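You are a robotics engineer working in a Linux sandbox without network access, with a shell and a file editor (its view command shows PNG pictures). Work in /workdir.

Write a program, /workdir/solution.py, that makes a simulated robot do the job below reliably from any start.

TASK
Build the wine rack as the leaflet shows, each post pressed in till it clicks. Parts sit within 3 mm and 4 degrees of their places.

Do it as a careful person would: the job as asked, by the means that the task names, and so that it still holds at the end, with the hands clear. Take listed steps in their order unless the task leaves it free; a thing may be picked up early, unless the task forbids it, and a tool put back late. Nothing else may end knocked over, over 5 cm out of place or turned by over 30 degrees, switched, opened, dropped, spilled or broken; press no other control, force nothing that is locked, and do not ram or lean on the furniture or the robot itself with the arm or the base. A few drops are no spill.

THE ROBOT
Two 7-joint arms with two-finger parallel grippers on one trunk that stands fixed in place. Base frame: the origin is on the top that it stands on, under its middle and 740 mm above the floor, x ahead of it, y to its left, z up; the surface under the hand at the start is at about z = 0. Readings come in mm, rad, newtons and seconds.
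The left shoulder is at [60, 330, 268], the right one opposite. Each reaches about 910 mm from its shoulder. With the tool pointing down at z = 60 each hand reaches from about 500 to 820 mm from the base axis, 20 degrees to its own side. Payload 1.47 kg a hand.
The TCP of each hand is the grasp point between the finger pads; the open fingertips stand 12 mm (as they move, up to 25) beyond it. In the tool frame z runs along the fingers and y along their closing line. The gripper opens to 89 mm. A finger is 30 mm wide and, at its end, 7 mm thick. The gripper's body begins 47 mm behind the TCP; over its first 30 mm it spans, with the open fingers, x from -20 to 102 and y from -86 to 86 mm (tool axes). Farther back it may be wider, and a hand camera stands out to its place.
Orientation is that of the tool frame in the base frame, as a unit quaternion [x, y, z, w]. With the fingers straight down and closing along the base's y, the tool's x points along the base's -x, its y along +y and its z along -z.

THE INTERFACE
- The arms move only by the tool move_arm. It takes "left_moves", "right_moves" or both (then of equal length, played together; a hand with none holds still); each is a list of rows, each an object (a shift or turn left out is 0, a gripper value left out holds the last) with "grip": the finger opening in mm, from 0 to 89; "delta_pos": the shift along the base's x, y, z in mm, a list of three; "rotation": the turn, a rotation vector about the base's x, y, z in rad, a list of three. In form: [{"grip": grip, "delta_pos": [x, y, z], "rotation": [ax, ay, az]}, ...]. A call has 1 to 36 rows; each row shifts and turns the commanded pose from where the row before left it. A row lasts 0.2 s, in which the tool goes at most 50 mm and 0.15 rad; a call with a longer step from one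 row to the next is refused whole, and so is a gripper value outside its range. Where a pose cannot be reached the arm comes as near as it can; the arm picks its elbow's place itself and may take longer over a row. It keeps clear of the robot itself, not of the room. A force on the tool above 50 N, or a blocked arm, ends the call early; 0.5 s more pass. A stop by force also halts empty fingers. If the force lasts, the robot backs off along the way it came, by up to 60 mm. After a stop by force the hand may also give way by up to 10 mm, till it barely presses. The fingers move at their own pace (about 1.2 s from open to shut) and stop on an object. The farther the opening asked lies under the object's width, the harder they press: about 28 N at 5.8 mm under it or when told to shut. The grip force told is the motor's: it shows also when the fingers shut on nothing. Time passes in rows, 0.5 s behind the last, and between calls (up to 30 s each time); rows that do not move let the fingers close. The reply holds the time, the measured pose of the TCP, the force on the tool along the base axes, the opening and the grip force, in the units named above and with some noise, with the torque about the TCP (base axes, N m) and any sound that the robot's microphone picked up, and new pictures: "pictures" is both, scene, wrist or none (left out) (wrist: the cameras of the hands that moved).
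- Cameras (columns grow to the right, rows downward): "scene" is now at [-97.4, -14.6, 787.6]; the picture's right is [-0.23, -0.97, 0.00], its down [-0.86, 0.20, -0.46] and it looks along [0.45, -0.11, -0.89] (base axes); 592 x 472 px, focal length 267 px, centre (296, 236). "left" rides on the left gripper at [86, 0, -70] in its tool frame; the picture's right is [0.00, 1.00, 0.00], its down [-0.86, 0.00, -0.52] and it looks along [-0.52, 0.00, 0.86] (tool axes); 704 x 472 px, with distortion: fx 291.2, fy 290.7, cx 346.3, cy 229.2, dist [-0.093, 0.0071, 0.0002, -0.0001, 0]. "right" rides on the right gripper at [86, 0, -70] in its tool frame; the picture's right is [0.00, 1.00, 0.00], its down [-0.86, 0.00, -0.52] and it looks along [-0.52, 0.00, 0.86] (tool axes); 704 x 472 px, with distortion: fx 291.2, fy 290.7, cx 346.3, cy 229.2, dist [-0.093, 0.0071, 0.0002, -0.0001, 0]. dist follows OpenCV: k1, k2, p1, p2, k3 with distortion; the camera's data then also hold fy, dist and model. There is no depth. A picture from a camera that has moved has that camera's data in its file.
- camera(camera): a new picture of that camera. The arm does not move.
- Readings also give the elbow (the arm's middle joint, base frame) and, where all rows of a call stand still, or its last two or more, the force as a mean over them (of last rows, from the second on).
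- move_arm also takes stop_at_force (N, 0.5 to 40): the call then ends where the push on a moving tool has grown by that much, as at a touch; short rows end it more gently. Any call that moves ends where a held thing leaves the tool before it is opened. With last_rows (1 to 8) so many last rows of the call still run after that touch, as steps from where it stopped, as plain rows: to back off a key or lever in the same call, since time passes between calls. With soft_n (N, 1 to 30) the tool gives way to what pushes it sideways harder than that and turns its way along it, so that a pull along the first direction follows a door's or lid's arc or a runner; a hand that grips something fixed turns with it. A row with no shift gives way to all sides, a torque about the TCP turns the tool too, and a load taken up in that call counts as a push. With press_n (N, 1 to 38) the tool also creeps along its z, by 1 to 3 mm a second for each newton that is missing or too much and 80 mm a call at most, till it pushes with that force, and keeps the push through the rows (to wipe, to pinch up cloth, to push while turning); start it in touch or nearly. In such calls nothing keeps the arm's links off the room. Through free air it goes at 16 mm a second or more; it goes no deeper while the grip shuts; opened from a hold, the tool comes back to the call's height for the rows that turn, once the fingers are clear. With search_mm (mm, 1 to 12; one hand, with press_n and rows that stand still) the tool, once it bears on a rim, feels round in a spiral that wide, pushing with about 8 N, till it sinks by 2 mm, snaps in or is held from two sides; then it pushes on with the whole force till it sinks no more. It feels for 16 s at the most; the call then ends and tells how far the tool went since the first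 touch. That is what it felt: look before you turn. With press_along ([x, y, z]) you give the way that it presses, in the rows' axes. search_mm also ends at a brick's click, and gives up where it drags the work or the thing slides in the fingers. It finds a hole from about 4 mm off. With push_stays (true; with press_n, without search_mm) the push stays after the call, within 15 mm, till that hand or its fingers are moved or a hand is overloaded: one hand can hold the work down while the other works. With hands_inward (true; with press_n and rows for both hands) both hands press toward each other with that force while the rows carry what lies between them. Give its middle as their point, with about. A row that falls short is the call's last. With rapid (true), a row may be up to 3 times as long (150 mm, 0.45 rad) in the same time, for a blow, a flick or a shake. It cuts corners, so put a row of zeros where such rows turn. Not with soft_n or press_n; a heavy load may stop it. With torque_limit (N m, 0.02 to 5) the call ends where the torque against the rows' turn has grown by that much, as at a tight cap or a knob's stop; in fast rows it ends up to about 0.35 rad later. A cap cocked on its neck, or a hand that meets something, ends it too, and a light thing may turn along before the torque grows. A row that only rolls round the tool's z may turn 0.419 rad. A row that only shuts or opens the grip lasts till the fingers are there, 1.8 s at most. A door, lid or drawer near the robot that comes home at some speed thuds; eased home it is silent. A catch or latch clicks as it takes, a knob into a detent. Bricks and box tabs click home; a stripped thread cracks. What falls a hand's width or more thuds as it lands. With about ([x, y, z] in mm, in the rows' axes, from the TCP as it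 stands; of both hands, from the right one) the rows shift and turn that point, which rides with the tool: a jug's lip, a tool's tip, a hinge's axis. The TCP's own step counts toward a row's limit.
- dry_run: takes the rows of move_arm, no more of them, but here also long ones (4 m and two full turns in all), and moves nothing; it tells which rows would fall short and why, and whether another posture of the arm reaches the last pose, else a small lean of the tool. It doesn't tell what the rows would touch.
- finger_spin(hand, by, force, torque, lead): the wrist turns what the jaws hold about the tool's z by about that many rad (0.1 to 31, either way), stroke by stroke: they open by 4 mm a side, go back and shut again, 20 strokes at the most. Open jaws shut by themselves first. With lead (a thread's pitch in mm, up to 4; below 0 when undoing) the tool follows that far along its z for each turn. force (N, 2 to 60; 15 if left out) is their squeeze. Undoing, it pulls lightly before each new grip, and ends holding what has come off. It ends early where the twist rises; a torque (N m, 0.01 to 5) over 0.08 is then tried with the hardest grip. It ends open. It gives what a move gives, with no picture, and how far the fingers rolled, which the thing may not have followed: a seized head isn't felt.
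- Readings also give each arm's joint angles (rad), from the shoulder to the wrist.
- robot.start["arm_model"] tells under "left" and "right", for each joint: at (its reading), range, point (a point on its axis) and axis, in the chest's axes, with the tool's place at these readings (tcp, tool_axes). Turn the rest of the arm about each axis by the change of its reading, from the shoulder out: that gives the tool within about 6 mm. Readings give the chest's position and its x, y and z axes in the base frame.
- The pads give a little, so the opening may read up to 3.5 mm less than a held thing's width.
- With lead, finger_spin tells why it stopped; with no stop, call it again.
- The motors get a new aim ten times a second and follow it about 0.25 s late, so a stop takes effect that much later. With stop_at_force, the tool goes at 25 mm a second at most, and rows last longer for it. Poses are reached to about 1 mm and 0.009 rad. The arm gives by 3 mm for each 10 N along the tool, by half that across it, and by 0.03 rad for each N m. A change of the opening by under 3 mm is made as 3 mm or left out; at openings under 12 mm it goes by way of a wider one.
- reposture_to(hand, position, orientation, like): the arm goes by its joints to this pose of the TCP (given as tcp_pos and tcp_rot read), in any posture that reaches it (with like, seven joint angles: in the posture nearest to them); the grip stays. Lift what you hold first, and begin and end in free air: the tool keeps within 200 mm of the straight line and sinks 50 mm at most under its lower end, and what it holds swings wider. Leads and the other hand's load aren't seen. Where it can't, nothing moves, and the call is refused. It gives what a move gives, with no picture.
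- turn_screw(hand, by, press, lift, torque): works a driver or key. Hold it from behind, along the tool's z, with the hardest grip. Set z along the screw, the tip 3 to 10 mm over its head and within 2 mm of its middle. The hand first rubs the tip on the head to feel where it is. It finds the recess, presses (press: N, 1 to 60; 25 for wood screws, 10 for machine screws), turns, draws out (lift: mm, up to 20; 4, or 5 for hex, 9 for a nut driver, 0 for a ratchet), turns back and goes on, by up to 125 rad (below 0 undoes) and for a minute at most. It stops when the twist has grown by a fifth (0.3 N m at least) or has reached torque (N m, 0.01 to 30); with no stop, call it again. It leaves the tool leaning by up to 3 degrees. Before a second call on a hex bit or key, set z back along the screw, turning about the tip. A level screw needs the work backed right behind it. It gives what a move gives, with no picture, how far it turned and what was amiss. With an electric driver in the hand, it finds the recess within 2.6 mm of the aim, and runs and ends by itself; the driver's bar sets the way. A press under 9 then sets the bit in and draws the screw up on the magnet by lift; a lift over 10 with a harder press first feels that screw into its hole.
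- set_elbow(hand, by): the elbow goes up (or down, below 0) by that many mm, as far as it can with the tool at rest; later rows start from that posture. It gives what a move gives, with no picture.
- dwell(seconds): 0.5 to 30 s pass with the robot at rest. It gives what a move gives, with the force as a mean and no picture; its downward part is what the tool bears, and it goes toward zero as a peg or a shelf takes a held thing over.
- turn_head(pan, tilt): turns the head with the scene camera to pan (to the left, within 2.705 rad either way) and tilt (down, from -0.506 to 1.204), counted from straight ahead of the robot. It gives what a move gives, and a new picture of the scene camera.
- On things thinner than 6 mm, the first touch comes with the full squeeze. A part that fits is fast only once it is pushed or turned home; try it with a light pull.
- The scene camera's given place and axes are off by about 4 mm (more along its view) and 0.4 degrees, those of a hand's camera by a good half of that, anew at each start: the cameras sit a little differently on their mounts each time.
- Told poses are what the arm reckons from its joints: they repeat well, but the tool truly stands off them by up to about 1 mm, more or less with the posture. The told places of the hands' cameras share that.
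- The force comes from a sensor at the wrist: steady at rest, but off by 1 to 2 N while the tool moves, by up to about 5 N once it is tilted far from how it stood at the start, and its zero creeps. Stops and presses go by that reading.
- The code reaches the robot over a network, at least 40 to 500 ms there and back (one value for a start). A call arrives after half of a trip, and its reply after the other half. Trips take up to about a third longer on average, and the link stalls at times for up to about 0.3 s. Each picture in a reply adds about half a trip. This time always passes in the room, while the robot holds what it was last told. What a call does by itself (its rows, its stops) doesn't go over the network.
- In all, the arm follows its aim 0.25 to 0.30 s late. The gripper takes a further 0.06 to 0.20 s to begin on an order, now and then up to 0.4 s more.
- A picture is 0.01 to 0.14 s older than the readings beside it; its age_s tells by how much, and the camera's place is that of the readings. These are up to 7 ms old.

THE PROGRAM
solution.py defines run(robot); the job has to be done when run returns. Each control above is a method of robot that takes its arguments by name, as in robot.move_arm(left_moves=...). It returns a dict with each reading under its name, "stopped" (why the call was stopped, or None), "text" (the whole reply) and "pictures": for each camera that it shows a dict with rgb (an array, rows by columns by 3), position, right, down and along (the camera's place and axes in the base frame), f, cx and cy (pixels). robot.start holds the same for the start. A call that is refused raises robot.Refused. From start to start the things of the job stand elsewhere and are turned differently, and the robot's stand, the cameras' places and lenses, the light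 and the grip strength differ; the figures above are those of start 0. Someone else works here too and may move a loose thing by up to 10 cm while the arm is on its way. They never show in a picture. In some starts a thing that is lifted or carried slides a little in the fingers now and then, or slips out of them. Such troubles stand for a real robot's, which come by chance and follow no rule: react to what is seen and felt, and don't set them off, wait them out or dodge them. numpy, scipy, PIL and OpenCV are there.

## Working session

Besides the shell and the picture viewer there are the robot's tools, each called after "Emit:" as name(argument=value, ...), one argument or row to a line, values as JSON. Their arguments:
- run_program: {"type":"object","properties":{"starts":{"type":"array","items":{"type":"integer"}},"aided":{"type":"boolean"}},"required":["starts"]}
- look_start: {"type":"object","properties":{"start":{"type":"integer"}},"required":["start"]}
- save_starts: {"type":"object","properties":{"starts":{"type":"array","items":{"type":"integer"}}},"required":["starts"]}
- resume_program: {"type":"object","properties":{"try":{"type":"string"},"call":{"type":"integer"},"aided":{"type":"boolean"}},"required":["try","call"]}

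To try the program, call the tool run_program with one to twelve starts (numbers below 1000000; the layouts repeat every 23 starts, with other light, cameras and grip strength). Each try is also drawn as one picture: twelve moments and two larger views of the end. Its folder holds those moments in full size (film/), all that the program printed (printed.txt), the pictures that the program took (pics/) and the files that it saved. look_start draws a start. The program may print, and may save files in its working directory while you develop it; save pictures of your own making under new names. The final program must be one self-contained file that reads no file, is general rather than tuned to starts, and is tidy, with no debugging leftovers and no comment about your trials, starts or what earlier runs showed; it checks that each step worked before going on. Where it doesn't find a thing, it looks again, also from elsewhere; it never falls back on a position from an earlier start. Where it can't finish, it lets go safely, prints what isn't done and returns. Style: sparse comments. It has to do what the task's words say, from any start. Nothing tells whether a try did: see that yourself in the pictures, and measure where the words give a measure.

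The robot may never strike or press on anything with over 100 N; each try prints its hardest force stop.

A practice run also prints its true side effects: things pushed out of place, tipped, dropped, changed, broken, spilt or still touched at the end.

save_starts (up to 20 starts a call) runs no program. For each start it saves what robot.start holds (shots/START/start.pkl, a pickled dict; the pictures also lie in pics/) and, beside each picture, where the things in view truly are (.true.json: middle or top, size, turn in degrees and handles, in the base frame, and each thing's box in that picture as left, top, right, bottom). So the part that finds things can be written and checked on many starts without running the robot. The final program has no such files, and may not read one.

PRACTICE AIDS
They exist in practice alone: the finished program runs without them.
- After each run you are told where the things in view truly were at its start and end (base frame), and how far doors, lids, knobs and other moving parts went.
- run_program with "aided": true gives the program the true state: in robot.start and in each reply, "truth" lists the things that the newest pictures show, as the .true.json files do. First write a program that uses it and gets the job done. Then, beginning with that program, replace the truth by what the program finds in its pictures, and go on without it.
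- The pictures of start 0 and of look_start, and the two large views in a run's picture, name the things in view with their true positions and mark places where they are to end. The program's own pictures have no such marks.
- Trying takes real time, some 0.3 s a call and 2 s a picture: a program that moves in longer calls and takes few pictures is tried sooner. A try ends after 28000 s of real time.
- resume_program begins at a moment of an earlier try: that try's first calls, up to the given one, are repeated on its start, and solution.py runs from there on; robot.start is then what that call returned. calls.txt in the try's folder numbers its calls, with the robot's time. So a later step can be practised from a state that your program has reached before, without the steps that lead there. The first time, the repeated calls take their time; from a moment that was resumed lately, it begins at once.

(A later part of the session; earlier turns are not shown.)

```bash
cd /workdir && cat src/g_lookout.py src/h_plan.py
```

```text
from f_rig import *  # DEV


# ---------------------------------------------------------------- keeping track of the parts

STOCK = {"base": 1, "holder": 2, "neck rail": 3, "bottle rail": 3, "top bar": 2, "post": 8}
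STATIONS = [(330, 150, -90, 0.3), (240, 110, 180, 0.3), (470, 200, 180, 0.45),
            (430, 540, -150, 0.45), (300, 660, -90, 0.4), (130, 600, 180, 0.35)]
MORE_STATIONS = [(420, 60, 0, 0.3), (400, 340, 90, 0.3), (250, 560, 0, 0.3), (0, 620, -90, 0.3), (130, 130, -135, 0.2)]
LIKELY, CERTAIN = 0.5, 0.65


def camera_at(eye, yaw, lean):
    pose = tool_down(eye, yaw, lean)
    return shifted(pose, -pose[:3, :3] @ [86, 0, -70])


def learn_whites(views):
    for lens in {view.lens for view in views}:
        colours = np.concatenate([view.table_colours() for view in views if view.lens is lens])
        for tolerance in (0.15, 0.05, 0.02):
            tone = tones(colours, np.median(colours, 0))
            colours = colours[(np.abs(tone[:, 1:]) < tolerance).all(1)]
        lens.white = np.median(colours, 0)


def stocked_holder(pose, views):
    """A holder and its posts, the way round in which the views show them."""
    ways = [[Part("holder", way)] + [Part("post", way @ frame([x, 0, 42])) for x in HOLDER_SOCKETS]
            for way in (pose, pose @ frame([0, 56, 0]) @ turn(EZ, np.pi))]
    return max(ways, key=lambda parts: sum(tint(post.shape, post.pose, views, NO_SOLIDS) for post in parts[1:]))


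class Lookout(Rig):
    def __init__(self, robot):
        super().__init__(robot)
        self.rack, self.table = [], ANYWHERE

    def loose(self):
        taken = self.rack + [arm.held for arm in self.arms]
        return [part for part in self.parts if part not in taken and part.kind != "holder"]

    def missing(self):
        return [kind for kind, count in STOCK.items() for _ in range(count - sum(p.kind == kind for p in self.parts))]

    def screens(self, *parts):
        """What may hide these parts from a camera."""
        return np.concatenate([NO_SOLIDS] + [grown(part.solids, -0.5) for part in self.parts if part not in parts])

    def tour(self, stations):
        views = []
        for arm in self.arms:
            self.park(self.other(arm))
            self.grip(arm, 89)
            for x, y, yaw, lean in stations:
                for height in (400, 520):
                    if self.go_to(arm, [camera_at([x, arm.side * y, height], arm.side * math.radians(yaw), lean)]):
                        views.append(self.look(arm))
                        break
        return views

    def views_round(self, spot):
        views = []
        for arm in sorted(self.arms, key=lambda arm: -arm.side * spot[1]):
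            if arm.held or len(views) > 2:
                continue
            self.park(self.other(arm))
            self.grip(arm, 89)
            for bearing in np.arange(4) * np.pi / 2:
                poses = [camera_at([spot[0] - reach * math.cos(yaw), spot[1] - reach * math.sin(yaw), height], yaw, lean)
                         for yaw in bearing + np.array([-0.4, 0, 0.4])
                         for reach, height, lean in ((140, 340, -0.1), (120, 470, 0.1))]
                if self.go_to(arm, poses):
                    views.append(self.look(arm))
        return views

    def survey(self):
        for arm in self.arms:
            self.move(arm, tool_down([min(arm.pose[0, 3], 400), arm.pose[1, 3], 330], 0))
        self.take_stock(self.tour(STATIONS))
        self.search()

    def take_stock(self, views):
        learn_whites(views)
        ground = Cloud(views, [-150, -950, 0], [950, 950, 0])
        self.table = find_table(ground)
        leaflet = find_leaflet(ground, self.table, self.random)
        self.scenery = np.concatenate([leaflet, span((self.table[1, 0], 1500), (-1500, 1500), (0, 330))[None]])
        cloud = Cloud(views, [*self.table[0], 10], [*self.table[1], 25], leaflet, self.table)
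        self.parts, axes = [], {}
        for kind in self.missing()[:-STOCK["post"]]:
            axis = locate(kind, cloud, self.random)
            if axis is None:
                continue
            fit, _ = identify(kind, axis, views, self.screens())
            if kind == "holder":
                self.parts += stocked_holder(fit.pose, views)
            else:
                self.parts.append(Part(kind, fit.pose, fit.prior))
                axes[self.parts[-1]] = axis
        calibrate(self.parts, views, self.screens)
        for part in list(self.parts):
            if part in axes:
                fit, score = identify(part.kind, axes[part], views, self.screens(part))
            else:
                near = best_views(views, part.pose, self.screens(part))
                fit = Fit(part.shape, part.pose, near, self.screens(part))
                score = credit(part.shape, fit, near, self.screens(part))
            part.pose, part.prior = fit.pose, fit.prior
            part.score = score  # DEV
            if score < CERTAIN and part.kind != "holder":
                self.lose(part)
        calibrate(self.parts, views, self.screens)
        self.rack = [part for part in self.parts if part.kind == "base"]

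    def search(self):
        """Looks for what is missing: where it was last known to be, then all over the table."""
        while self.missing() and self.clues:
            spot = self.clues.pop(0)
            low, high = np.maximum(spot[:2] - 240, self.table[0]), np.minimum(spot[:2] + 240, self.table[1])
            self.review(self.views_round(spot), low, high, 60 + max([50] + [part.position[2] for part in self.rack]))
        self.clues = []
        if self.missing():
            self.review(self.tour(STATIONS + MORE_STATIONS), *self.table, 85)

    def review(self, views, low, high, top):
        """Checks the known parts between two corners, and takes in what else lies there."""
        if not views:
            return
        if self.rack and not self.follow_rack(best_views(views, self.rack[0].pose, NO_SOLIDS)):
            self.find_rack(views)
        for part in self.loose():
            if (part.position[:2] > low).all() and (part.position[:2] < high).all() and not self.confirm(part, views):
                self.lose(part)
        known = np.concatenate([self.solids(), self.scenery[:-1]])
        cloud = Cloud(views, [*low, 5], [*high, top], known, self.table)
        for kind in self.missing():
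            for _ in range(4):
                axis = locate(kind, cloud, self.random, leaning=True)
                if axis is None:
                    break
                fit, score = identify(kind, axis, views, self.screens(), leaning=True)
                part = Part(kind, fit.pose, fit.prior)
                if score > LIKELY and clearance(part.solids[None], self.solids())[0] > -6:
                    self.parts.append(part)
                    self.rack = [part] if kind == "base" else self.rack
                    break

    def confirm(self, part, views):
        """Refines a loose part's pose; False if the views ought to show it and don't."""
        screens = self.screens(part)
        views = best_views(views, part.pose, screens)
        fit = Fit(part.shape, part.pose, views, screens, part.prior)
        if fit.seen < 40:
            return True
        if fit.support < 0.75:
            fit = fit_sliding(part.shape, part.pose, views, screens, part.prior)
        score = credit(part.shape, fit, views, screens)
        report("    confirm", part.kind, show(fit.pose), fit.pose[:3, 3] - part.position, fit.support, score, fit.seen)  # DEV
        if score > LIKELY:
            shift, spin = step_between(part.pose, fit.pose)
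            roll = part.pose[:3, 2] * (part.pose[:3, 2] @ spin) * (part.kind == "post")
            part.pose = twisted(part.pose, np.r_[shift, spin - roll])
        return score > LIKELY

    def follow_rack(self, views, start=None):
        """Moves what is built, as one piece, to where the views show it; False if they don't."""
        origin = self.rack[0].pose
        poses = [inverse(origin) @ part.pose for part in self.rack]
        shape = joined([part.shape for part in self.rack], poses)
        fit = Fit(shape, origin if start is None else start, views, self.screens(*self.rack), ON_TABLE, (4.0, 2.0, 1.0))
        if fit.support < CERTAIN:
            wider = Fit(shape, origin if start is None else start, views, self.screens(*self.rack), ON_TABLE, (14.0, *WIDE_REACH))
            fit = max(fit, wider, key=lambda fit: fit.support)
        report("    rack", fit.pose[:3, 3] - origin[:3, 3], np.degrees(heading(inverse(origin) @ fit.pose)), fit.support, fit.seen)  # DEV
        if fit.seen < 40:
            return start is None
        if fit.support > LIKELY:
            for part, pose in zip(self.rack, poses):
                part.pose = fit.pose @ pose
        return fit.support > LIKELY

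    def find_rack(self, views):
        """Finds the rack again after it was shifted."""
        origin = self.rack[0].pose
        cloud = Cloud(views, [*(origin[:2, 3] - 280), 15], [*(origin[:2, 3] + 280), 15], NO_SOLIDS, self.table)
        axis = locate("base", cloud, self.random)
        if axis is None:
            return False
        way = resting_poses("base", axis)[0]
        way = way if way[:3, 0] @ origin[:3, 0] > 0 else way @ turn(EZ, np.pi)
        return any(self.follow_rack(views, way @ frame([x, y, 0])) for x in (0, -18, 18) for y in (0, -18, 18))
from g_lookout import *  # DEV


# ---------------------------------------------------------------- choosing parts, hands and grasps

HOVER = 110.0
DOWNWARD = turn(EY, np.pi)
Grasp = collections.namedtuple("Grasp", "pose width cost")
Hold = collections.namedtuple("Hold", "arm grasp tool opening posture cost")


@functools.cache
def symmetries(kind):
    count = 12 if kind == "post" else 2
    return np.array([turn(EZ, 2 * np.pi * k / count) for k in range(count)])


@functools.cache
def grasps(kind):
    """Tool poses in the part's frame, but for its symmetries, the handiest first."""
    found = []
    if kind == "post":
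        for (height, extra), pitch in itertools.product(((20, 0), (8, 1), (-20, 2)), range(-180, 180, 15)):
            for back in (0, 19) if 25 < abs(pitch) < 155 else (0,):
                pose = frame(height * EZ) @ turn(EY, math.radians(pitch)) @ DOWNWARD @ frame(-back * EZ)
                found.append(Grasp(pose, WIDTH, extra + abs(pitch) / 9 + (pitch > 0) / 4 + back / 40))
    else:
        height, middle = (18.0, 7) if kind == "top bar" else (RAIL_HEIGHT, 0)
        alongs = (0, 25, -25, 45, -45) if kind == "top bar" else (0, 25, -25, 55, -55, 90, -90)
        for along, roll, pitch in itertools.product(alongs, range(4), (0, 15, -15, 30, -30, 45, -45, 60, -60)):
            width, depth = (height, WIDTH) if roll % 2 else (WIDTH, height)
            for short in (-3, 6, 11) if kind == "top bar" else (6, 13):
                angle = math.radians(pitch)
                centre = depth / 2 - short - 25 * math.cos(angle) - 15 * abs(math.sin(angle))
                pose = (frame([along, 0, middle]) @ turn(EX, roll * np.pi / 2) @ frame(-centre * EZ)
                        @ turn(EY, angle) @ DOWNWARD)
                found.append(Grasp(pose, width, (along / 40) ** 2 + abs(pitch) / 15 + short / 8 + 0.5))
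    own = SHAPES[kind].solids
    return sorted((grasp for grasp in found if clearance(placed(grasp.pose, gripper_solids(grasp.width + 3))[None], own)[0] > 0.5),
                  key=lambda grasp: grasp.cost)


def way_out(tool):
    """Upward as far as that goes without a finger crossing the part."""
    return unit(EZ - tool[..., :3, 1] * tool[..., 2, 1, None])


def closing_hand(width, opening):
    return np.concatenate([gripper_solids(opening), gripper_solids(width)[:6]])


def elbow_room(tools, hand, obstacles):
    """The least gap round the hand on its way down to each of these poses."""
    room, out = np.full(len(tools), 10.0), way_out(tools)
    for height in (0, 25, 55, HOVER):
        open_ = room > 0
        moved = tools[open_]
        moved[:, :3, 3] += height * out[open_]
        room[open_] = np.minimum(room[open_], clearance(placed(moved, hand), obstacles, 10))
    return room


class Planner(Lookout):
    def __init__(self, robot):
        super().__init__(robot)
        self.grudges = collections.Counter()

    def hold(self, arm, kind, pose, grasp, without=(), tilt=0.65):
        """The cheapest way for this hand to be at this grasp of a part in this pose, if there is one."""
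        tools = pose @ symmetries(kind) @ grasp.pose
        tools = tools[(tools[:, 2, 2] < 0.1) & (np.abs(tools[:, 2, 1]) < tilt)]
        if not len(tools):
            return None
        obstacles = self.obstacles(arm, without, parked=True)
        costs, openings = np.full(len(tools), np.inf), np.zeros(len(tools))
        for spare in (22, 13, 7):
            todo = costs > (22 - spare) / 10
            room = elbow_room(tools[todo], closing_hand(grasp.width, grasp.width + spare), obstacles)
            cost = np.full(len(tools), np.inf)
            cost[todo] = np.where(room > 2.5, (10 - room) / 6 + (22 - spare) / 10, np.inf)
            openings[cost < costs], costs = grasp.width + spare, np.minimum(cost, costs)
        holds = []
        for tool, opening, cost in zip(tools, openings, costs):
            if np.isfinite(cost):
                path = [shifted(tool, height * way_out(tool)) for height in np.linspace(HOVER, 0, 4)]
                posture, effort = arm.stance(path, gripper_solids(opening), obstacles)
                if posture is not None:
                    holds.append(Hold(arm, grasp, tool, opening, posture, cost + effort))
        return min(holds, key=lambda hold: hold.cost, default=None)

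    def seat_hold(self, arm, kind, seat, grasp, without=()):
        return self.hold(arm, kind, seat, grasp, without, tilt=0.12)

    def preference(self, part, arm, seat):
        """Parts that hem in a rail come first, and so does one that lies where the next is to go."""
        rails = [rail.solids for rail in self.loose() if rail.kind in RAILS and rail is not part]
        hems = 70 - clearance(part.solids[None], np.concatenate([NO_SOLIDS, *rails]), 70)[0]
        in_the_way = np.linalg.norm(part.position - seat[:3, 3]) < 60
        return self.grudges[part, arm] - hems / 15 - 20 * in_the_way + 1.5 * (not self.is_parked(self.other(arm)))

    def plan_fetch(self, kind, seat):
        """A part and a hold on it from which it can be seated, directly or by way of the other hand."""
        parts = [part for part in self.loose() if part.kind == kind]
        liking = {(part, arm): self.preference(part, arm, seat) for part in parts for arm in self.arms}
        best, least = None, np.inf
        for grasp, arm in itertools.product(grasps(kind), self.arms):
            takers = [part for part in parts if grasp.cost + liking[part, arm] + 3 < least]
            put = takers and self.seat_hold(arm, kind, seat, grasp, parts)
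            for part in takers if put else ():
                cost = grasp.cost + liking[part, arm] + put.cost + self.grudges[part, arm, id(grasp)]
                take = cost + 1.5 < least and self.hold(arm, kind, part.pose, grasp, [part])
                if take and cost + take.cost < least:
                    best, least = (part, take), cost + take.cost
        return best or self.plan_relay(kind, seat, parts, liking)

    def plan_relay(self, kind, seat, parts, liking):
        takes = []
        for grasp in grasps(kind):
            off_middle = abs(grasp.pose[:3, 3] @ (EZ if kind == "post" else EX))
            for part, arm in liking if off_middle > 15 and len(takes) < 12 else ():
                take = self.hold(arm, kind, part.pose, grasp, [part])
                if take:
                    takes.append((take.cost + grasp.cost / 2 + liking[part, arm] + self.grudges[part, arm, id(grasp)], part, take))
        for _, part, take in sorted(takes, key=lambda option: option[0]):
            if self.plan_meeting(take.arm, part, take.grasp, seat):
                return part, take
        return None

    def plan_meeting(self, giver, part, given, seat):
        """Holds in mid-air for both hands, the taker's being one from which the part can be seated."""
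        taker, kind, tries = self.other(giver), part.kind, 0
        giving = np.concatenate([placed(given.pose @ frame(-back * EZ), closing_hand(given.width, given.width + 22))
                                 for back in (0, 30)])
        for grasp in grasps(kind):
            poses = symmetries(kind) @ grasp.pose
            hand = closing_hand(grasp.width, grasp.width + 22)
            room = np.min([clearance(placed(poses @ frame(-back * EZ), hand), giving, 12) for back in (0, 30, 70)], 0)
            if room.max() < 6 or not self.seat_hold(taker, kind, seat, grasp, [part]):
                continue
            for pose in poses[room >= 6][np.argsort(-room[room >= 6])[:3]]:
                meeting = self.meeting_place(giver, part, given, Grasp(pose, grasp.width, grasp.cost))
                if meeting:
                    return meeting
            tries += 1
            if tries > 5:
                break
        return None

    def meeting_place(self, giver, part, given, taken):
        arms, both = (giver, self.other(giver)), (given, taken)
        turns = Rotation.random(600, random_state=self.random).as_matrix()
        fit = sum((turns @ grasp.pose[:3, 2]) @ [0.2, -arm.side, -0.5] for arm, grasp in zip(arms, both))
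        spots = lattice([280, 380, 470], np.arange(-280, 281, 70), [200, 290, 400])
        near_rack = np.maximum(330 - np.linalg.norm((spots - self.rack[0].position)[:, :2], axis=1), 0)
        spot_costs = near_rack / 60 + spots[:, 2] / 150 + np.abs(spots[:, 1]) / 250
        options = sorted((spot_cost - 2 * fit[k], tuple(spot), k) for spot, spot_cost in zip(spots, spot_costs)
                         for k in np.argsort(-fit)[:10])
        obstacles = [np.concatenate([self.obstacles(arm, [part], parked=True), slab_below(FLOOR + 30)]) for arm in arms]
        meetings = []
        for cost, spot, k in options[:300]:
            pose, holds = frame(spot, turns[k]), []
            for arm, grasp, around in zip(arms, both, obstacles):
                path = pose @ grasp.pose @ np.array([frame(-back * EZ) for back in (70, 35, 0)])
                hand = gripper_solids(grasp.width + 22)
                if clearance(np.concatenate([placed(path, hand), placed(np.array([pose] * 3), part.shape.solids)], 1), around).min() < 25:
                    break
                posture, effort = arm.stance(path, hand, around)
                if posture is None:
                    break
                holds.append(Hold(arm, grasp, path[-1], grasp.width + 22, posture, effort))
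            if len(holds) == 2 and clearance(giver.solids(holds[0].posture)[None, :12], arms[1].solids(holds[1].posture))[0] >= 30:
                meetings.append((cost + holds[0].cost + holds[1].cost, holds))
            if len(meetings) == 8:
                break
        return min(meetings, key=lambda meeting: meeting[0])[1] if meetings else None
```

```bash
cd /workdir && cat src/i_build.py
```

```text
from h_plan import *  # DEV


# ---------------------------------------------------------------- building

FEET = {"post": [[0, 0, -POST_BODY / 2]], "top bar": [[-PEG_Y, 0, -2], [PEG_Y, 0, -2]],
        **{kind: [[-PEG_X, 0, -RAIL_HEIGHT / 2], [PEG_X, 0, -RAIL_HEIGHT / 2]] for kind in RAILS}}
HELD_FAST, HELD_LOOSELY = ([0.7, 0.4, 0.15], [0.002, 0.002, 0.003]), ([5, 0.4, 5], [0.006, 0.12, 0.006])
SETTLED = stiffness([1, 1, 0.05], [5e-4, 5e-4, 0.01])


def leaflet_steps():
    """Each part's kind and its pose on the base, in the order of building."""
    steps = []
    for tier in range(3):
        floor = 4 + tier * TIER
        steps += [(kind, frame([0, s * PEG_Y, floor + RAIL_HEIGHT / 2])) for s, kind in zip(SIGNS, RAILS)]
        if tier < 2:
            steps += [("post", frame([e * PEG_X, s * PEG_Y, floor + RAIL_HEIGHT + POST_BODY / 2])) for s in SIGNS for e in SIGNS]
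    return steps + [("top bar", frame([e * PEG_X, 0, floor + RAIL_HEIGHT + 2]) @ turn(EZ, np.pi / 2)) for e in SIGNS]


def misfit(kind, pose, seat):
    """How far a part's feet are from their seats (sideways, upward), and its tilt in degrees."""
    feet, seats = apply(pose, FEET[kind]), apply(seat, FEET[kind])
    off = min(feet - seats, feet[::-1] - seats, key=np.linalg.norm)
    return np.linalg.norm(off[:, :2], axis=1).max(), off[:, 2].max(), math.degrees(math.acos(min(pose[2, 2], 1)))


class Builder(Planner):
    def __init__(self, robot):
        super().__init__(robot)
        self.steps = [("base", np.eye(4))] + leaflet_steps()

    def bearers(self, number):
        """For each foot of a step's part: where it belongs on the base, and the step that put in what bears it."""
        kind, place = self.steps[number]
        return [(foot, next(k for k in reversed(range(number)) if
                            (np.abs(apply(inverse(self.steps[k][1]), foot))[:2] < SHAPES[self.steps[k][0]].half[:2]).all()))
                for foot in apply(place, FEET[kind])]

    def seat(self, number):
        """Where a step's part comes to rest, given how the parts under it stand."""
        base = self.rack[0].pose
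        feet = np.array([apply(base, foot) for foot, _ in self.bearers(number)])
        found = np.array([apply(self.rack[k].pose @ inverse(self.steps[k][1]), foot) for foot, k in self.bearers(number)])
        angle = angle_about(EZ, feet[-1] - feet[0], found[-1] - found[0]) if len(feet) > 1 else 0.0
        return twisted(base @ self.steps[number][1], np.r_[(found - feet).mean(0)[:2], 0, angle * EZ])

    def pick(self, part, hold):
        arm = hold.arm
        self.park(self.other(arm))
        self.grip(arm, hold.opening)
        self.travel(arm, hold.posture)
        grasp, out, start = inverse(part.pose) @ hold.tool, way_out(hold.tool), part.pose
        above = max(highest(part.solids).max() + 10 - lowest(placed(hold.tool, gripper_solids(hold.opening))).min(), 20)
        for height in (HOVER, above):
            self.reach(arm, shifted(part.pose @ grasp, height * out), within=4)
            self.check_surroundings(part, self.look(arm))
            if np.linalg.norm(part.position - start[:3, 3]) > 25:
                raise Setback(f"the {part.kind} has moved")
        tool = part.pose @ grasp
        if elbow_room(tool[None], closing_hand(hold.grasp.width, hold.opening), self.obstacles(arm, [part]))[0] < 1:
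            raise Setback(f"there is no room for the fingers at the {part.kind}")
        if gap_between(arm.aim, shifted(tool, above * out))[0] > 1.5:
            self.reach(arm, shifted(tool, above * out))
        if self.move(arm, tool, 10, stop_at_force=6):
            self.lose(part)
            raise Setback(f"the fingers met something at the {part.kind}")
        if gap_between(arm.pose, tool)[0] > 1.5:
            self.reach(arm, tool)
        self.close_on(arm, part, hold, tool)
        self.move(arm, shifted(tool, 20 * out), 8)
        self.move(arm, shifted(tool, HOVER * out), 25)
        self.see_in_hand(arm, self.look(arm))

    def close_on(self, arm, part, hold, tool):
        self.grip(arm, 0)
        if not -4 < arm.opening - hold.grasp.width < 3:
            self.grip(arm, hold.opening)
            if not self.other(arm).held:
                self.lose(part)
            raise Setback(f"the fingers missed the {part.kind}")
        shift, spin = step_between(np.eye(4), inverse(tool) @ arm.pose)
        arm.take(part, hold.grasp._replace(pose=hold.grasp.pose @ frame(shift * [1, 0, 1]) @ turn(EY, spin[1])))

    def check_surroundings(self, part, view):
        for other in self.loose():
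            close = clearance(other.solids[None], placed(view.tool, span((-40, 40), (-50, 50), (0, 140))[None]), 60)[0] < 60
            if (other is part or close) and not self.confirm(other, [view]):
                self.lose(other)
                raise Setback(f"a {other.kind} is not where it was")

    def see_in_hand(self, arm, view):
        """Finds how the held part sits in the fingers, in case it has slid."""
        part, screens, axes = arm.held, self.screens(arm.held), view.tool[:3, :3]

        def fitted(start, freedom, reach):
            return Fit(part.shape, view.tool @ start @ inverse(arm.grasp.pose), [view], screens, stiffness(*freedom, axes), reach)

        fast = fitted(np.eye(4), HELD_FAST, (2.0, 1.2, 0.8))
        fits = [fitted(np.eye(4), HELD_LOOSELY, (5.0, 3.0, 1.5, 0.8))]
        if max(fast.support, fits[0].support) < 0.7:
            fits += [fitted(frame([x, 0, z]) @ turn(EY, angle), HELD_LOOSELY, (6.0, 3.0, 1.5, 0.8))
                     for x in (0, -10, 10) for z in (-9, 0, 9) for angle in (0, -0.12, 0.12, -0.3, 0.3)]
        slid = max(fits, key=lambda fit: fit.support)
        report("    in hand", show(inverse(view.tool) @ fast.pose @ arm.grasp.pose), fast.support, show(inverse(view.tool) @ slid.pose @ arm.grasp.pose), slid.support, slid.seen)  # DEV
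        if slid.support > max(fast.support + 0.08, 0.4):
            report("    SLID")  # DEV
            arm.take(part, arm.grasp._replace(pose=inverse(slid.pose) @ view.tool))
        else:
            arm.take(part, arm.grasp, inverse(view.tool) @ fast.pose)

    def hand_over(self, giver, seat):
        part, taker = giver.held, self.other(giver)
        meeting = self.plan_meeting(giver, part, giver.grasp, seat)
        if not meeting:
            raise Stuck(f"the {part.kind} can't be passed to the other hand")
        give, take = meeting
        self.travel(giver, give.posture)
        self.reach(giver, give.tool, within=4)
        self.see_in_hand(giver, self.look(giver))
        self.grip(taker, take.opening)
        self.travel(taker, take.posture)
        tool = part.pose @ take.grasp.pose
        self.reach(taker, tool @ frame(-50 * EZ), within=2)
        if self.move(taker, tool, 10, stop_at_force=6):
            raise Setback("the hands met")
        self.close_on(taker, part, take, tool)
        giver.held = None
        self.grip(giver, give.opening)
        self.move(giver, giver.aim @ frame(-70 * EZ), 20)
        self.park(giver)
        self.see_in_hand(taker, self.look(taker))

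    def take_aim(self, arm, number):
        """Looks at the held part and at what is to bear it."""
        view = self.look(arm)
        self.see_in_hand(arm, view)
        if not self.follow_rack([view]):
            raise Setback("the rack is not where it was")
        for k in {k for _, k in self.bearers(number)} - {0}:
            bearer = self.rack[k]
            fit = Fit(bearer.shape, bearer.pose, [view], self.screens(bearer), SETTLED, (2.0, 1.0))
            report("    bearer", k, fit.pose[:3, 3] - bearer.position, fit.support, fit.seen)  # DEV
            if fit.seen > 25 and fit.support > LIKELY:
                bearer.pose = fit.pose

    def put_in(self, hold, number):
        """Lowers the held part into its seat and lets go."""
        arm, part = hold.arm, hold.arm.held
        twist = inverse(self.seat(number)) @ hold.tool @ inverse(arm.grasp.pose)

        def tool(height):
            return shifted(self.seat(number) @ twist @ inverse(arm.in_hand), height * EZ)

        def height():
            report("    down", show(inverse(tool(0)) @ arm.pose), arm.force, self.sounds, self.text[:1] if "since" in str(self.text) else "")  # DEV
            return arm.pose[2, 3] - tool(0)[2, 3]

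        self.travel(arm, hold.posture)
        for above in (60, PEG_LENGTH + 9):
            self.reach(arm, tool(above), within=4)
            self.take_aim(arm, number)
        self.reach(arm, tool(PEG_LENGTH + 3))
        self.sounds = []
        self.move(arm, tool(-6), 3, stop_at_force=12)
        if height() > 6:
            self.move(arm, tool(-6), 2, stop_at_force=17)
        if height() > 6:
            self.rows(arm, [{}] * 3, press_n=14, search_mm=3, press_along=[0, 0, -1])
        if height() > 6:
            raise Setback(f"the {part.kind} didn't go in")
        if part.kind not in RAILS and not self.sounds:
            self.move(arm, shifted(arm.pose, -10 * EZ), 2, stop_at_force=28)
            height()  # DEV
        part.pose, part.prior, arm.held = self.seat(number), stiffness(4, 0.05), None
        self.grip(arm, hold.opening)
        self.move(arm, shifted(arm.pose, 90 * EZ), 30)

    def press_on(self, part, foot):
        """Presses with shut fingertips on the top of the part, over one of its feet."""
        spot = frame([foot[0], foot[1], part.shape.half[2]])
        for pitch in (0, 0.25, -0.25):
            grasp = Grasp(turn(EY, pitch) @ DOWNWARD @ frame(-fingertip(0) * EZ), 0, 0)
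            holds = [self.hold(arm, "post", part.pose @ spot, grasp, [part]) for arm in self.arms]
            hold = min(filter(None, holds), key=lambda hold: hold.cost + 5 * self.is_parked(hold.arm), default=None)
            if hold:
                break
        else:
            raise Setback(f"the top of the {part.kind} is out of reach")
        arm = hold.arm
        self.park(self.other(arm))
        self.travel(arm, hold.posture)
        self.grip(arm, 0)
        self.reach(arm, shifted(hold.tool, 10 * EZ))
        self.move(arm, shifted(hold.tool, -18 * EZ), 2, stop_at_force=38)
        report("    thumb", show(inverse(hold.tool) @ arm.pose), arm.force, self.sounds)  # DEV
        self.move(arm, shifted(hold.tool, 70 * EZ), 30)
        self.grip(arm, 44)

    def sits(self, part, number):
        """Looks whether the part is in its seat."""
        arm = min(self.arms, key=self.is_parked)
        view = self.look(arm)
        self.follow_rack([view])
        seat, screens = self.seat(number), self.screens(part)
        fit = Fit(part.shape, seat, [view], screens, stiffness(4, 0.05))
        aside, up, tilt = misfit(part.kind, fit.pose, seat)
        report("    sits", show(inverse(self.rack[0].pose @ self.steps[number][1]) @ fit.pose), fit.support, fit.seen, np.array([aside, up, tilt]))  # DEV
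        part.pose = Fit(part.shape, seat, [view], screens, SETTLED, (2.0, 1.0)).pose
        return fit.support > LIKELY and aside < 4 and up < 5 and tilt < 4

    def fetch(self, kind, seat):
        choice = self.plan_fetch(kind, seat)
        if not choice:
            raise Stuck(f"no {kind} can be reached")
        part, hold = choice
        report("  pick", hold.arm.name, show(part.pose), "grasp", show(hold.grasp.pose @ DOWNWARD), hold.opening, hold.cost)  # DEV
        self.grudges[part, hold.arm, id(hold.grasp)] += 1.5
        self.grudges[part, hold.arm] += 0.5
        self.pick(part, hold)
        return hold.arm

    def add(self, number):
        kind = self.steps[number][0]
        arm = next((arm for arm in self.arms if arm.held), None)
        if not arm:
            self.search()
            arm = self.fetch(kind, self.seat(number))
        part, hold = arm.held, self.seat_hold(arm, kind, self.seat(number), arm.grasp)
        if not hold:
            self.hand_over(arm, self.seat(number))
            arm = self.other(arm)
            hold = self.seat_hold(arm, kind, self.seat(number), arm.grasp)
        if not hold:
            raise Setback(f"the {kind} can't be seated as it is held")
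        self.put_in(hold, number)
        if not self.sits(part, number):
            self.lose(part)
            raise Setback(f"the {kind} doesn't sit")
        if kind == "top bar" or kind == "post" and not self.sounds:
            for foot in FEET[kind]:
                self.press_on(part, foot)
            self.sits(part, number)
        self.rack.append(part)

    def withdraw(self):
        for arm in self.arms:
            if arm.pose[2, 3] < 340:
                self.move(arm, shifted(arm.pose, min(80, 380 - arm.pose[2, 3]) * way_out(arm.pose)), 25)

    def build(self):
        self.survey()
        for number in range(1, len(self.steps)):
            for attempt in range(4):
                report("STEP", number, self.steps[number][0], "call", CALLS[0])  # DEV
                try:
                    self.add(number)
                    break
                except Setback as setback:
                    print(number, setback)
                    report("SETBACK", setback)  # DEV
                    self.withdraw()
            else:
                return
        for arm in self.arms:
            self.park(arm)


class Stuck(Setback):
    pass


def run(robot):
    Builder(robot).build()
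```

```bash
cd /workdir && ls runs/012* && grep -n "STEP 15" -A70 runs/012_start4/trace.txt | cut -c1-220 | grep -v "res " | head -70
```

```text
runs/012_start1:
calls.txt
film.png
printed.txt
shots.pkl
solution.py
trace.txt

runs/012_start2:
calls.txt
film.png
printed.txt
shots.pkl
solution.py
trace.txt

runs/012_start4:
calls.txt
film.png
printed.txt
shots.pkl
solution.py
trace.txt

runs/012_start7:
calls.txt
film.png
printed.txt
shots.pkl
solution.py
trace.txt
747:STEP 15 top bar call 374
748-  pick left [409.88 673.77   9.07   8.08  -0.61   1.72] grasp [ 0.  0. 20.  0. -0.  0.] 44.0 1.67
749-   #375 t=550/607 left 1 rows [0 0 0] 44.0  -> [284.3, 86.1, 347.7] F[-0.1, -0.4, 0.5] w43.5 
750-   #376 t=552/609 left rep dq 0.02  -> [531.5, 317.7, 302.9] F[0.0, -0.9, 0.3] w43.5 
751-   #377 t=554/610 left rep dq 0.08  -> [409.4, 670.7, 138.9] F[-0.3, -0.5, 0.8] w43.5 
752-   #378 t=555/610 left 1 rows [ 0.3 -0.3  0. ]   -> [410.8, 669.3, 138.6] F[-0.2, -0.3, 0.6] w43.5 
754-    confirm top bar [409.09 667.12  15.25   8.7   -0.58   1.73] [-0.79 -6.65  6.18] 0.97 0.97 83.0
755-   #380 t=557/612 left 3 rows [ -1.2  -4.2 -72.6]   -> [410.0, 665.2, 66.1] F[-0.1, -0.4, 0.4] w43.5 
757-    confirm top bar [408.48 666.65  14.92   8.65  -0.44   1.71] [-0.61 -0.46 -0.33] 0.98 0.98 83.0
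758-   #382 t=559/614 left 4 rows [ -0.9   0.5 -31.3]  {'stop_at_force': 6} -> [408.2, 665.4, 34.5] F[-0.1, -0.5, 0.8] w43.5 
760-   #383 t=561/616 left 1 rows [0 0 0] 0.0  -> [408.9, 665.9, 34.9] F[-0.1, -0.5, 0.8] w21.9 
761-   #384 t=562/617 left 3 rows [ 0.1 -0.5 20.1]   -> [408.3, 665.2, 55.8] F[0.0, -0.5, -0.2] w21.9 
763-   #385 t=564/619 left 4 rows [ 0.4 -2.6 89.8]   -> [408.6, 662.3, 145.7] F[-0.3, -0.3, -0.2] w21.9 
765-    in hand [ 0.12  0.73 -0.02  0.07 -0.    0.01] 0.91 [ 0.11  0.74 -0.17  0.08 -0.1   0.13] 0.91 68.0
766-   #387 t=567/622 left rep dq 0.22  -> [540.2, 327.2, 270.1] F[-0.1, -0.5, 0.2] w21.9 
767-   #388 t=569/625 left rep dq 0.04  -> [370.4, 24.7, 395.0] F[-0.4, -0.5, 0.1] w21.9 
768-   #389 t=571/627 left 2 rows [ -0.6   0.3 -49.9]   -> [369.0, 23.4, 345.8] F[-0.1, -0.4, 0.3] w21.9 
770-    in hand [0.34 0.04 0.   0.18 0.01 0.  ] 0.52 [-0.07  0.54  3.75  0.21  0.    0.11] 0.81 67.0
771-    SLID
772-    rack [ 3.3  -2.66 -0.01] 0.31 0.61 755.0
773-    bearer 13 [-1.45 -0.73 -0.  ] 0.75 62.0
774-    bearer 14 [ 0.19  0.86 -0.01] 0.82 181.0
775-   #391 t=573/630 left 2 rows [  2.9  -2.  -31.7]   -> [372.3, 21.9, 314.3] F[-0.2, -0.5, 0.0] w21.9 
777-    in hand [ 0.36  0.04  0.05 -0.03  0.03  0.  ] 0.82 [ 0.31  0.04  0.25 -0.05  0.31  0.02] 0.83 69.0
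778-    rack [ 0.83 -1.38 -0.  ] 0.09 0.46 751.5
779-SETBACK the rack is not where it was
780-   #393 t=575/633 left 3 rows [ 0.1  0.  66.1]   -> [372.1, 21.8, 380.3] F[-0.2, -0.5, -0.1] w21.9 
782:STEP 15 top bar call 393
783-   #394 t=576/634 left rep dq 0.00  -> [371.9, 21.9, 401.0] F[0.2, -0.4, 0.2] w21.9 
784-   #395 t=578/636 left 3 rows [ -0.2  -0.2 -50. ]   -> [371.8, 21.4, 351.2] F[-0.3, -0.4, 0.4] w21.9 
786-    in hand [0.18 0.   0.03 0.   0.02 0.  ] 0.84 [ 0.23  0.02  0.29 -0.01  0.31  0.01] 0.84 67.0
787-    rack [ 0.4 -0.4 -0. ] 0.25 0.44 792.5
788-SETBACK the rack is not where it was
789:STEP 15 top bar call 396
790-   #397 t=580/638 left rep dq 0.01  -> [371.8, 21.7, 400.5] F[-0.1, -0.5, 0.2] w21.9 
791-   #398 t=581/638 left 2 rows [ -0.   -0.1 -49.9]   -> [372.4, 22.1, 352.0] F[0.1, -0.4, -0.1] w21.9 
793-    in hand [ 0.16  0.01  0.03 -0.01  0.02  0.  ] 0.82 [ 0.19  0.02  0.32 -0.03  0.33  0.01] 0.84 67.0
794-    rack [ 1.07  1.13 -0.  ] 0.95 0.44 761.5
795-SETBACK the rack is not where it was
796:STEP 15 top bar call 399
797-   #400 t=583/641 left rep dq 0.02  -> [372.0, 22.2, 400.8] F[-0.1, -0.4, -0.3] w21.9 
798-   #401 t=584/641 left 2 rows [ -0.1  -0.2 -50. ]   -> [372.7, 22.1, 351.6] F[-0.4, -0.8, 0.1] w21.9 
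800-    in hand [ 0.21 -0.    0.03 -0.01  0.02  0.  ] 0.83 [ 0.24  0.01  0.31 -0.03  0.32  0.01] 0.84 67.0
801-    rack [ 1.21  0.91 -0.  ] 0.85 0.44 762.5
802-SETBACK the rack is not where it was
```

```bash
cd /workdir && grep -n "STEP 6" -A60 runs/012_start1/trace.txt | cut -c1-220 | grep -v "res " | head -50; cat tmp/fake.py tmp/p1.py
```

```text
279:STEP 6 post call 149
280-  pick right [ 374.81 -315.61   51.01 -177.9     0.      0.  ] grasp [ 0.  0. 20.  0. -0.  0.] 44.0 0.75
281-   #150 t=247/260 left rep dq 0.01  -> [429.6, 337.1, 291.7] F[-0.2, -0.1, 0.4] w43.7 
282-   #151 t=250/261 left rep dq 0.01  -> [149.3, 649.9, 380.1] F[0.1, 0.0, 0.4] w43.7 
283-   #152 t=250/262 right 1 rows [0 0 0] 44.0  -> [150.4, -650.0, 379.5] F[0.3, -0.3, -0.1] w43.7 
284-   #153 t=253/263 right rep dq 0.01  -> [374.9, -316.6, 181.2] F[0.4, -0.1, -0.2] w43.7 
285-   #154 t=254/263 right 1 rows [-0.   0.3 -0.1]   -> [375.1, -315.5, 181.0] F[0.1, 0.2, -0.4] w43.7 
287-    confirm post [ 439.91 -316.16   51.01 -156.04    0.      0.  ] [ 0.1  -0.56  0.  ] 0.93 0.75 97.0
288-    confirm post [ 374.61 -316.02   51.01 -178.22    0.      0.  ] [-0.19 -0.41  0.  ] 0.91 0.75 101.0
289-    confirm post [ 309.34 -316.02   51.01  173.27   -0.      0.  ] [-0.4  -0.23 -0.  ] 0.94 0.94 73.5
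290-    confirm bottle rail [ 272.32 -181.82   18.01   -0.73    0.01    0.  ] [0.17 0.88 0.  ] 0.89 0.89 277.5
291-    confirm bottle rail [ 329.21 -255.01   18.      5.34    0.     -0.  ] [-0.05 -0.02  0.  ] 0.94 0.94 135.0
292-   #156 t=256/265 right 3 rows [ -0.3  -0.4 -50.1]   -> [374.3, -315.7, 130.6] F[-0.2, -0.6, -0.5] w43.7 
294-    confirm post [ 440.19 -316.51   51.01 -174.98    0.      0.  ] [ 0.27 -0.35  0.  ] 0.8 0.75 100.0
295-    confirm post [ 374.9  -316.42   51.01 -179.89   -0.      0.  ] [ 0.29 -0.4  -0.  ] 0.8 0.8 100.0
296-    confirm bottle rail [ 272.52 -182.03   18.01   -0.74    0.01    0.  ] [ 0.2  -0.21  0.01] 0.86 0.86 268.5
297-    confirm bottle rail [ 329.33 -255.3    18.      5.33    0.     -0.  ] [ 0.12 -0.29  0.  ] 0.86 0.86 146.0
298-   #158 t=259/267 right 6 rows [  0.3  -0.5 -59.9]  {'stop_at_force': 6} -> [374.6, -316.6, 70.9] F[-0.1, -0.2, -0.5] w43.7 
300-   #159 t=260/269 right 1 rows [0 0 0] 0.0  -> [374.8, -316.5, 70.9] F[0.5, 0.0, -0.4] w21.7 
301-   #160 t=262/270 right 3 rows [ 0.  0. 20.]   -> [375.4, -316.4, 90.9] F[-0.1, -0.1, -0.7] w21.7 
303-   #161 t=264/272 right 4 rows [-0.1  0.  90. ]   -> [375.7, -316.4, 180.7] F[-0.1, 0.0, -0.3] w21.7 
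305-    in hand [-0.66  0.99 -0.07  0.    0.01  0.17] 0.66 [-0.99  0.96 -0.56 -0.    0.71  0.51] 0.78 84.0
306-    SLID
307-   #163 t=267/276 right rep dq 0.03  -> [381.1, -54.3, 213.5] F[0.1, -0.4, -0.3] w21.7 
308-   #164 t=268/278 right rep dq 0.03  -> [312.6, 139.6, 386.9] F[-0.5, -0.3, -0.2] w21.7 
309-   #165 t=270/279 right rep dq 0.16  -> [230.3, 175.6, 275.8] F[-0.1, -0.5, -0.2] w21.7 
310-   #166 t=272/282 right rep dq 0.13  -> [344.3, 146.0, 270.4] F[-0.4, -0.2, -0.5] w21.7 
311-   #167 t=274/284 right rep dq 0.11  -> [300.1, 202.2, 344.8] F[-0.1, 0.0, -0.3] w21.7 
312-SETBACK the right arm found no free way
313:STEP 6 post call 167
314-   #168 t=276/287 right rep dq 0.02  -> [264.4, 156.0, 233.1] F[0.3, 0.1, -0.8] w21.7 
315-   #169 t=278/288 right rep dq 0.01  -> [230.1, 176.0, 261.3] F[-0.1, 0.0, -0.9] w21.7 
316-   #170 t=279/289 right rep dq 0.01  -> [269.2, 165.0, 199.9] F[-0.1, -0.2, -0.3] w21.7 
317-   #171 t=280/291 right rep dq 0.05  -> [202.5, 149.3, 213.1] F[-0.1, -0.3, -0.5] w21.7 
318-SETBACK the right arm found no free way
319-   #172 t=282/293 right 4 rows [ 5.1  1.9 80.2]   -> [208.3, 150.6, 293.0] F[0.0, -0.2, -0.8] w21.7 
321:STEP 6 post call 172
322-   #173 t=283/295 right rep dq 0.01  -> [285.9, 168.3, 270.8] F[0.2, 0.6, -0.8] w21.7 
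323-   #174 t=284/296 right rep dq 0.03  -> [196.8, 168.0, 290.5] F[-0.4, -0.2, -0.5] w21.7 
324-   #175 t=285/297 right rep dq 0.09  -> [329.4, 104.1, 255.6] F[0.0, -0.1, -0.3] w21.7 
325-   #176 t=287/299 right rep dq 0.01  -> [231.9, 160.6, 236.7] F[0.0, -0.1, -0.1] w21.7 
326-SETBACK the right arm found no free way
327-   #177 t=288/300 right 4 rows [ 0.7  0.6 80. ]   -> [232.4, 160.5, 316.6] F[0.0, -0.5, -0.6] w21.7 
329:STEP 6 post call 177
330-   #178 t=290/302 right rep dq 0.03  -> [268.2, 162.7, 246.9] F[-0.1, -0.4, -0.1] w21.7 
331-   #179 t=291/304 right rep dq 0.03  -> [214.0, 139.5, 166.2] F[-0.4, 0.2, -0.9] w21.7 
332-   #180 t=292/305 right rep dq 0.11  -> [182.3, 115.2, 165.6] F[-0.9, -0.3, -1.1] w21.7 
333-   #181 t=293/306 right rep dq 0.09  -> [138.5, 114.1, 165.5] F[0.1, -0.6, -0.4] w21.7 
334-SETBACK the right arm found no free way
335-   #182 t=295/308 right 4 rows [18.4  4.8 78. ]   -> [156.6, 119.0, 243.1] F[-0.5, -0.8, -0.7] w21.7 
from dv import *
from f_rig import *
import f_rig
f_rig.trace=lambda *a:None; f_rig.keep_picture=lambda *a:None
class Fake:
    class Refused(Exception): pass
    def __init__(s,n):
        s.start=pickle.load(open(f'/workdir/shots/{n%23}/start.pkl','rb')); s.state=dict(s.start); s.t=0; s.n=0
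        chest=frame(s.start['chest position'],np.array(s.start['chest axes']).T)
        s.K={h:Kinematics(s.start['arm_model'][h],chest) for h in HANDS}; s.state['stopped']=None
    def put(s,h,q):
        T=s.K[h].forward(q); s.state.update({h+'_joint angles':list(q),h+'_tcp_pos':list(T[:3,3]),h+'_tcp_rot':list(Rotation.from_matrix(T[:3,:3]).as_quat()),'text':''}); s.n+=1; return dict(s.state)
    def reposture_to(s,hand,position,orientation,like):
        s.t+=.8+1.2*np.abs(np.array(like)-s.state[hand+'_joint angles']).max(); return s.put(hand,np.array(like))
    def move_arm(s,left_moves=None,right_moves=None,**kw):
        h='left' if left_moves else 'right'; q=np.array(s.state[h+'_joint angles']); T=s.K[h].forward(q); P=[]
        for r in left_moves or right_moves:
            T=frame(T[:3,3]+r.get('delta_pos',[0,0,0]),rotvec(r.get('rotation',[0,0,0]))@T[:3,:3]); P.append(T)
            if 'grip' in r: s.state[h+'_gripper_width']=max(r['grip'],22)
        s.t+=.5+.2*len(P); q=s.K[h].follow(q,P)[-1]; assert np.isfinite(q).all() and s.K[h].slack(q)>0
        return s.put(h,q)
from fake import *
import g_lookout,h_plan,i_build; from i_build import *
for m in (g_lookout,h_plan,i_build): m.report=c_search.report; m.show=show; m.CALLS=[0]
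def world(s):
    B=Builder(Fake(s)); B.parts=truth(s); s%=23
    for p in B.parts:
        if p.kind=='top bar' and p.tilt==90: p.pose=p.pose@frame([0,0,0])
    if s==12: B.parts.append(Part('top bar',frame([144,-484,16])@turn(EZ,1.3)@turn(EX,np.pi)))
    B.rack=[p for p in B.parts if p.kind=='base']; B.scenery=span((730,1500),(-1500,1500),(0,330))[None]
    return B
def sim(s,verbose=True):
    B=world(s); out=[]; t0=time.time()
    for a in B.arms: B.park(a)
    for n in range(1,17):
        kind=B.steps[n][0]; t=time.time(); c=B.plan_fetch(kind,B.seat(n))
        if not c: out.append('NONE '+kind+str([show(p.pose) for p in B.loose() if p.kind==kind])); break
        part,h=c; a=h.arm; g=show(h.grasp.pose@DOWNWARD); tp=time.time()-t
        try:
            B.park(B.other(a)); B.grip(a,h.opening); B.travel(a,h.posture); B.move(a,h.tool); B.grip(a,0)
            a.held,a.grasp,a.in_hand=part,h.grasp,inverse(h.grasp.pose); B.move(a,shifted(h.tool,HOVER*way_out(h.tool)))
            put=B.seat_hold(a,kind,B.seat(n),a.grasp); rel=''
            if not put:
                gv,tk=B.plan_meeting(a,part,a.grasp,B.seat(n)); b=tk.arm
                B.travel(a,gv.posture); B.move(a,gv.tool); B.grip(b,44); B.travel(b,tk.posture); B.move(b,tk.tool)
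                a.held=None; b.held,b.grasp,b.in_hand=part,tk.grasp,inverse(tk.grasp.pose); B.move(a,a.pose@frame(-70*EZ)); B.park(a); a=b
                put=B.seat_hold(a,kind,B.seat(n),a.grasp); rel=' RELAY %s %s'%(np.round(gv.tool[:3,3]),np.round(show(tk.grasp.pose@DOWNWARD)))
            B.travel(a,put.posture); B.move(a,put.tool); a.held=None; part.pose=B.seat(n); B.rack.append(part); B.grip(a,44); B.move(a,shifted(put.tool,90*EZ))
        except Exception as e:
            import traceback; out.append('FAIL %s %r %s'%(kind,e,traceback.format_exc().split('\n')[-6:-2])); break
        out.append('%s%s(%.0f,%.0f°,o%.0f c%.1f/%.1f %.0fs)%s'%(kind[0],h.arm.name[0].upper(),g[0] if kind!='post' else g[2],g[4],h.opening,h.cost,put.cost,tp,rel))
    print(s,'cpu %.0f robot %.0f'%(time.time()-t0,B.robot.t),' '.join(out),flush=True)
if __name__=='__main__':
    for s in map(int,sys.argv[1:]): sim(s)
```

```bash
cd /workdir && grep -E "STEP|rack |bearer|sits" runs/012_start4/trace.txt | cut -c1-150 | tail -75; cat runs/012_start4/printed.txt | tail -40
```

```text
    bearer 4 [0. 0. 0.] 0.0 0
    rack [-0.04 -0.1  -0.  ] 0.04 0.87 450.0
    sits [-0.48 -0.61  0.45  0.03  0.17 -0.35] 0.95 159.0 [0.71 0.78 0.41]
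STEP 8 bottle rail call 211
    rack [-0.4   0.22 -0.01] 0.07 0.87 536.5
    bearer 5 [0. 0. 0.] 0.0 0
    bearer 6 [0. 0. 0.] 0.0 0
    rack [ 0.23  0.04 -0.01] 0.06 0.85 426.0
    bearer 5 [0. 0. 0.] 0.0 0
    bearer 6 [0. 0. 0.] 0.0 0
    rack [ 0.25 -0.21 -0.  ] -0.02 0.87 573.0
    sits [-0.93 -0.43 -0.18  0.2  -0.03 -0.19] 0.78 171.0 [ 0.42 -0.12  0.19]
STEP 9 post call 233
    rack [ 0.72  0.28 -0.  ] 0.01 0.8 704.0
    bearer 7 [ 0.07 -0.13  0.01] 0.9 253.5
    rack [-0.05  0.21 -0.  ] -0.0 0.86 673.5
    bearer 7 [ 0.03 -0.07  0.01] 0.95 238.5
    rack [-0.23 -0.11 -0.01] 0.05 0.76 659.0
    sits [-0.6  -0.17  0.17  0.    0.11 -0.22] 0.89 101.0 [0.23 0.17 0.25]
STEP 10 post call 256
    rack [-0.46 -0.18 -0.  ] -0.07 0.84 417.0
    bearer 7 [-0.1   0.01  0.01] 0.85 144.0
    rack [-0.14  0.13 -0.  ] -0.04 0.83 466.0
    bearer 7 [-0.09 -0.03  0.  ] 0.8 129.5
    rack [ 0.27 -0.27  0.  ] 0.06 0.83 379.5
    sits [-0.48 -0.64  0.17  0.    0.02 -0.1 ] 0.9 100.0 [0.34 0.17 0.11]
STEP 11 post call 278
    rack [-0.02 -0.   -0.  ] -0.02 0.85 613.5
    bearer 8 [ 0.08 -0.08 -0.  ] 0.93 131.0
    rack [0.01 0.34 0.  ] -0.04 0.85 555.5
    bearer 8 [ 0.05 -0.09  0.  ] 0.94 98.0
    rack [-0.06 -0.11 -0.  ] -0.03 0.86 782.0
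    sits [-1.68 -0.61  2.59 -0.   -0.2   0.05] 0.86 99.0 [0.55 2.59 0.18]
    rack [ 0.04 -0.08 -0.  ] 0.01 0.84 868.0
    sits [-1.45 -0.76  1.23  0.   -0.18 -0.13] 0.88 102.0 [0.22 1.23 0.2 ]
STEP 12 post call 307
    rack [-0.26  0.01  0.01] -0.0 0.9 497.5
    bearer 8 [-0.1  -0.01  0.  ] 0.89 105.0
    rack [0.33 0.   0.01] 0.03 0.89 475.0
    bearer 8 [-0.05 -0.02  0.  ] 0.89 88.0
    rack [-0.19 -0.53 -0.  ] -0.01 0.87 471.5
    sits [-1.13 -0.1  -0.06 -0.    0.13 -0.09] 0.92 101.0 [ 0.43 -0.06  0.18]
STEP 13 neck rail call 330
    rack [-0.12  0.15 -0.  ] -0.12 0.83 486.0
    bearer 9 [0. 0. 0.] 0.0 0
    bearer 10 [0. 0. 0.] 0.0 0
    rack [-0.1   0.02 -0.  ] 0.03 0.85 515.5
    bearer 9 [0. 0. 0.] 0.0 0
    bearer 10 [0. 0. 0.] 0.0 0
    rack [ 0.55 -0.53 -0.  ] 0.0 0.83 493.0
    sits [-0.48  0.02  1.16 -0.32  0.48  0.02] 0.91 141.0 [0.84 2.09 0.52]
STEP 14 bottle rail call 352
    rack [-0.35  0.8  -0.  ] 0.09 0.84 798.0
    bearer 11 [0. 0. 0.] 0.0 0
    bearer 12 [0. 0. 0.] 0.0 0
    rack [-0.57  0.13 -0.01] -0.14 0.79 719.5
    bearer 11 [0. 0. 0.] 0.0 0
    bearer 12 [0. 0. 0.] 0.0 0
    rack [-0.17  0.11 -0.01] -0.01 0.74 811.5
    sits [-2.24 -1.54 -1.47  0.26  0.09 -0.16] 0.92 175.0 [ 1.58 -1.28  0.19]
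STEP 15 top bar call 374
    rack [ 3.3  -2.66 -0.01] 0.31 0.61 755.0
    bearer 13 [-1.45 -0.73 -0.  ] 0.75 62.0
    bearer 14 [ 0.19  0.86 -0.01] 0.82 181.0
    rack [ 0.83 -1.38 -0.  ] 0.09 0.46 751.5
SETBACK the rack is not where it was
STEP 15 top bar call 393
    rack [ 0.4 -0.4 -0. ] 0.25 0.44 792.5
SETBACK the rack is not where it was
STEP 15 top bar call 396
    rack [ 1.07  1.13 -0.  ] 0.95 0.44 761.5
SETBACK the rack is not where it was
STEP 15 top bar call 399
    rack [ 1.21  0.91 -0.  ] 0.85 0.44 762.5
SETBACK the rack is not where it was
2 there is no room for the fingers at the bottle rail
15 the rack is not where it was
15 the rack is not where it was
15 the rack is not where it was
15 the rack is not where it was
```

```bash
cd /workdir && sed -n 160,215p runs/012_start1/calls.txt | cut -c1-260; grep -n -i "refus" runs/012_start*/calls.txt | head
```

```text
160 261.7 s move_arm
161 263.9 s move_arm
162 264.0 s camera
163 266.7 s reposture_to
164 268.5 s reposture_to
165 269.9 s reposture_to
166 271.9 s reposture_to
167 273.9 s reposture_to
168 276.3 s reposture_to
169 277.5 s reposture_to
170 278.8 s reposture_to
171 280.1 s reposture_to
172 281.6 s move_arm
173 283.0 s reposture_to
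174 284.1 s reposture_to
175 285.4 s reposture_to
176 286.6 s reposture_to
177 288.1 s move_arm
178 289.6 s reposture_to
179 290.8 s reposture_to
180 292.0 s reposture_to
181 293.1 s reposture_to
182 294.6 s move_arm
```

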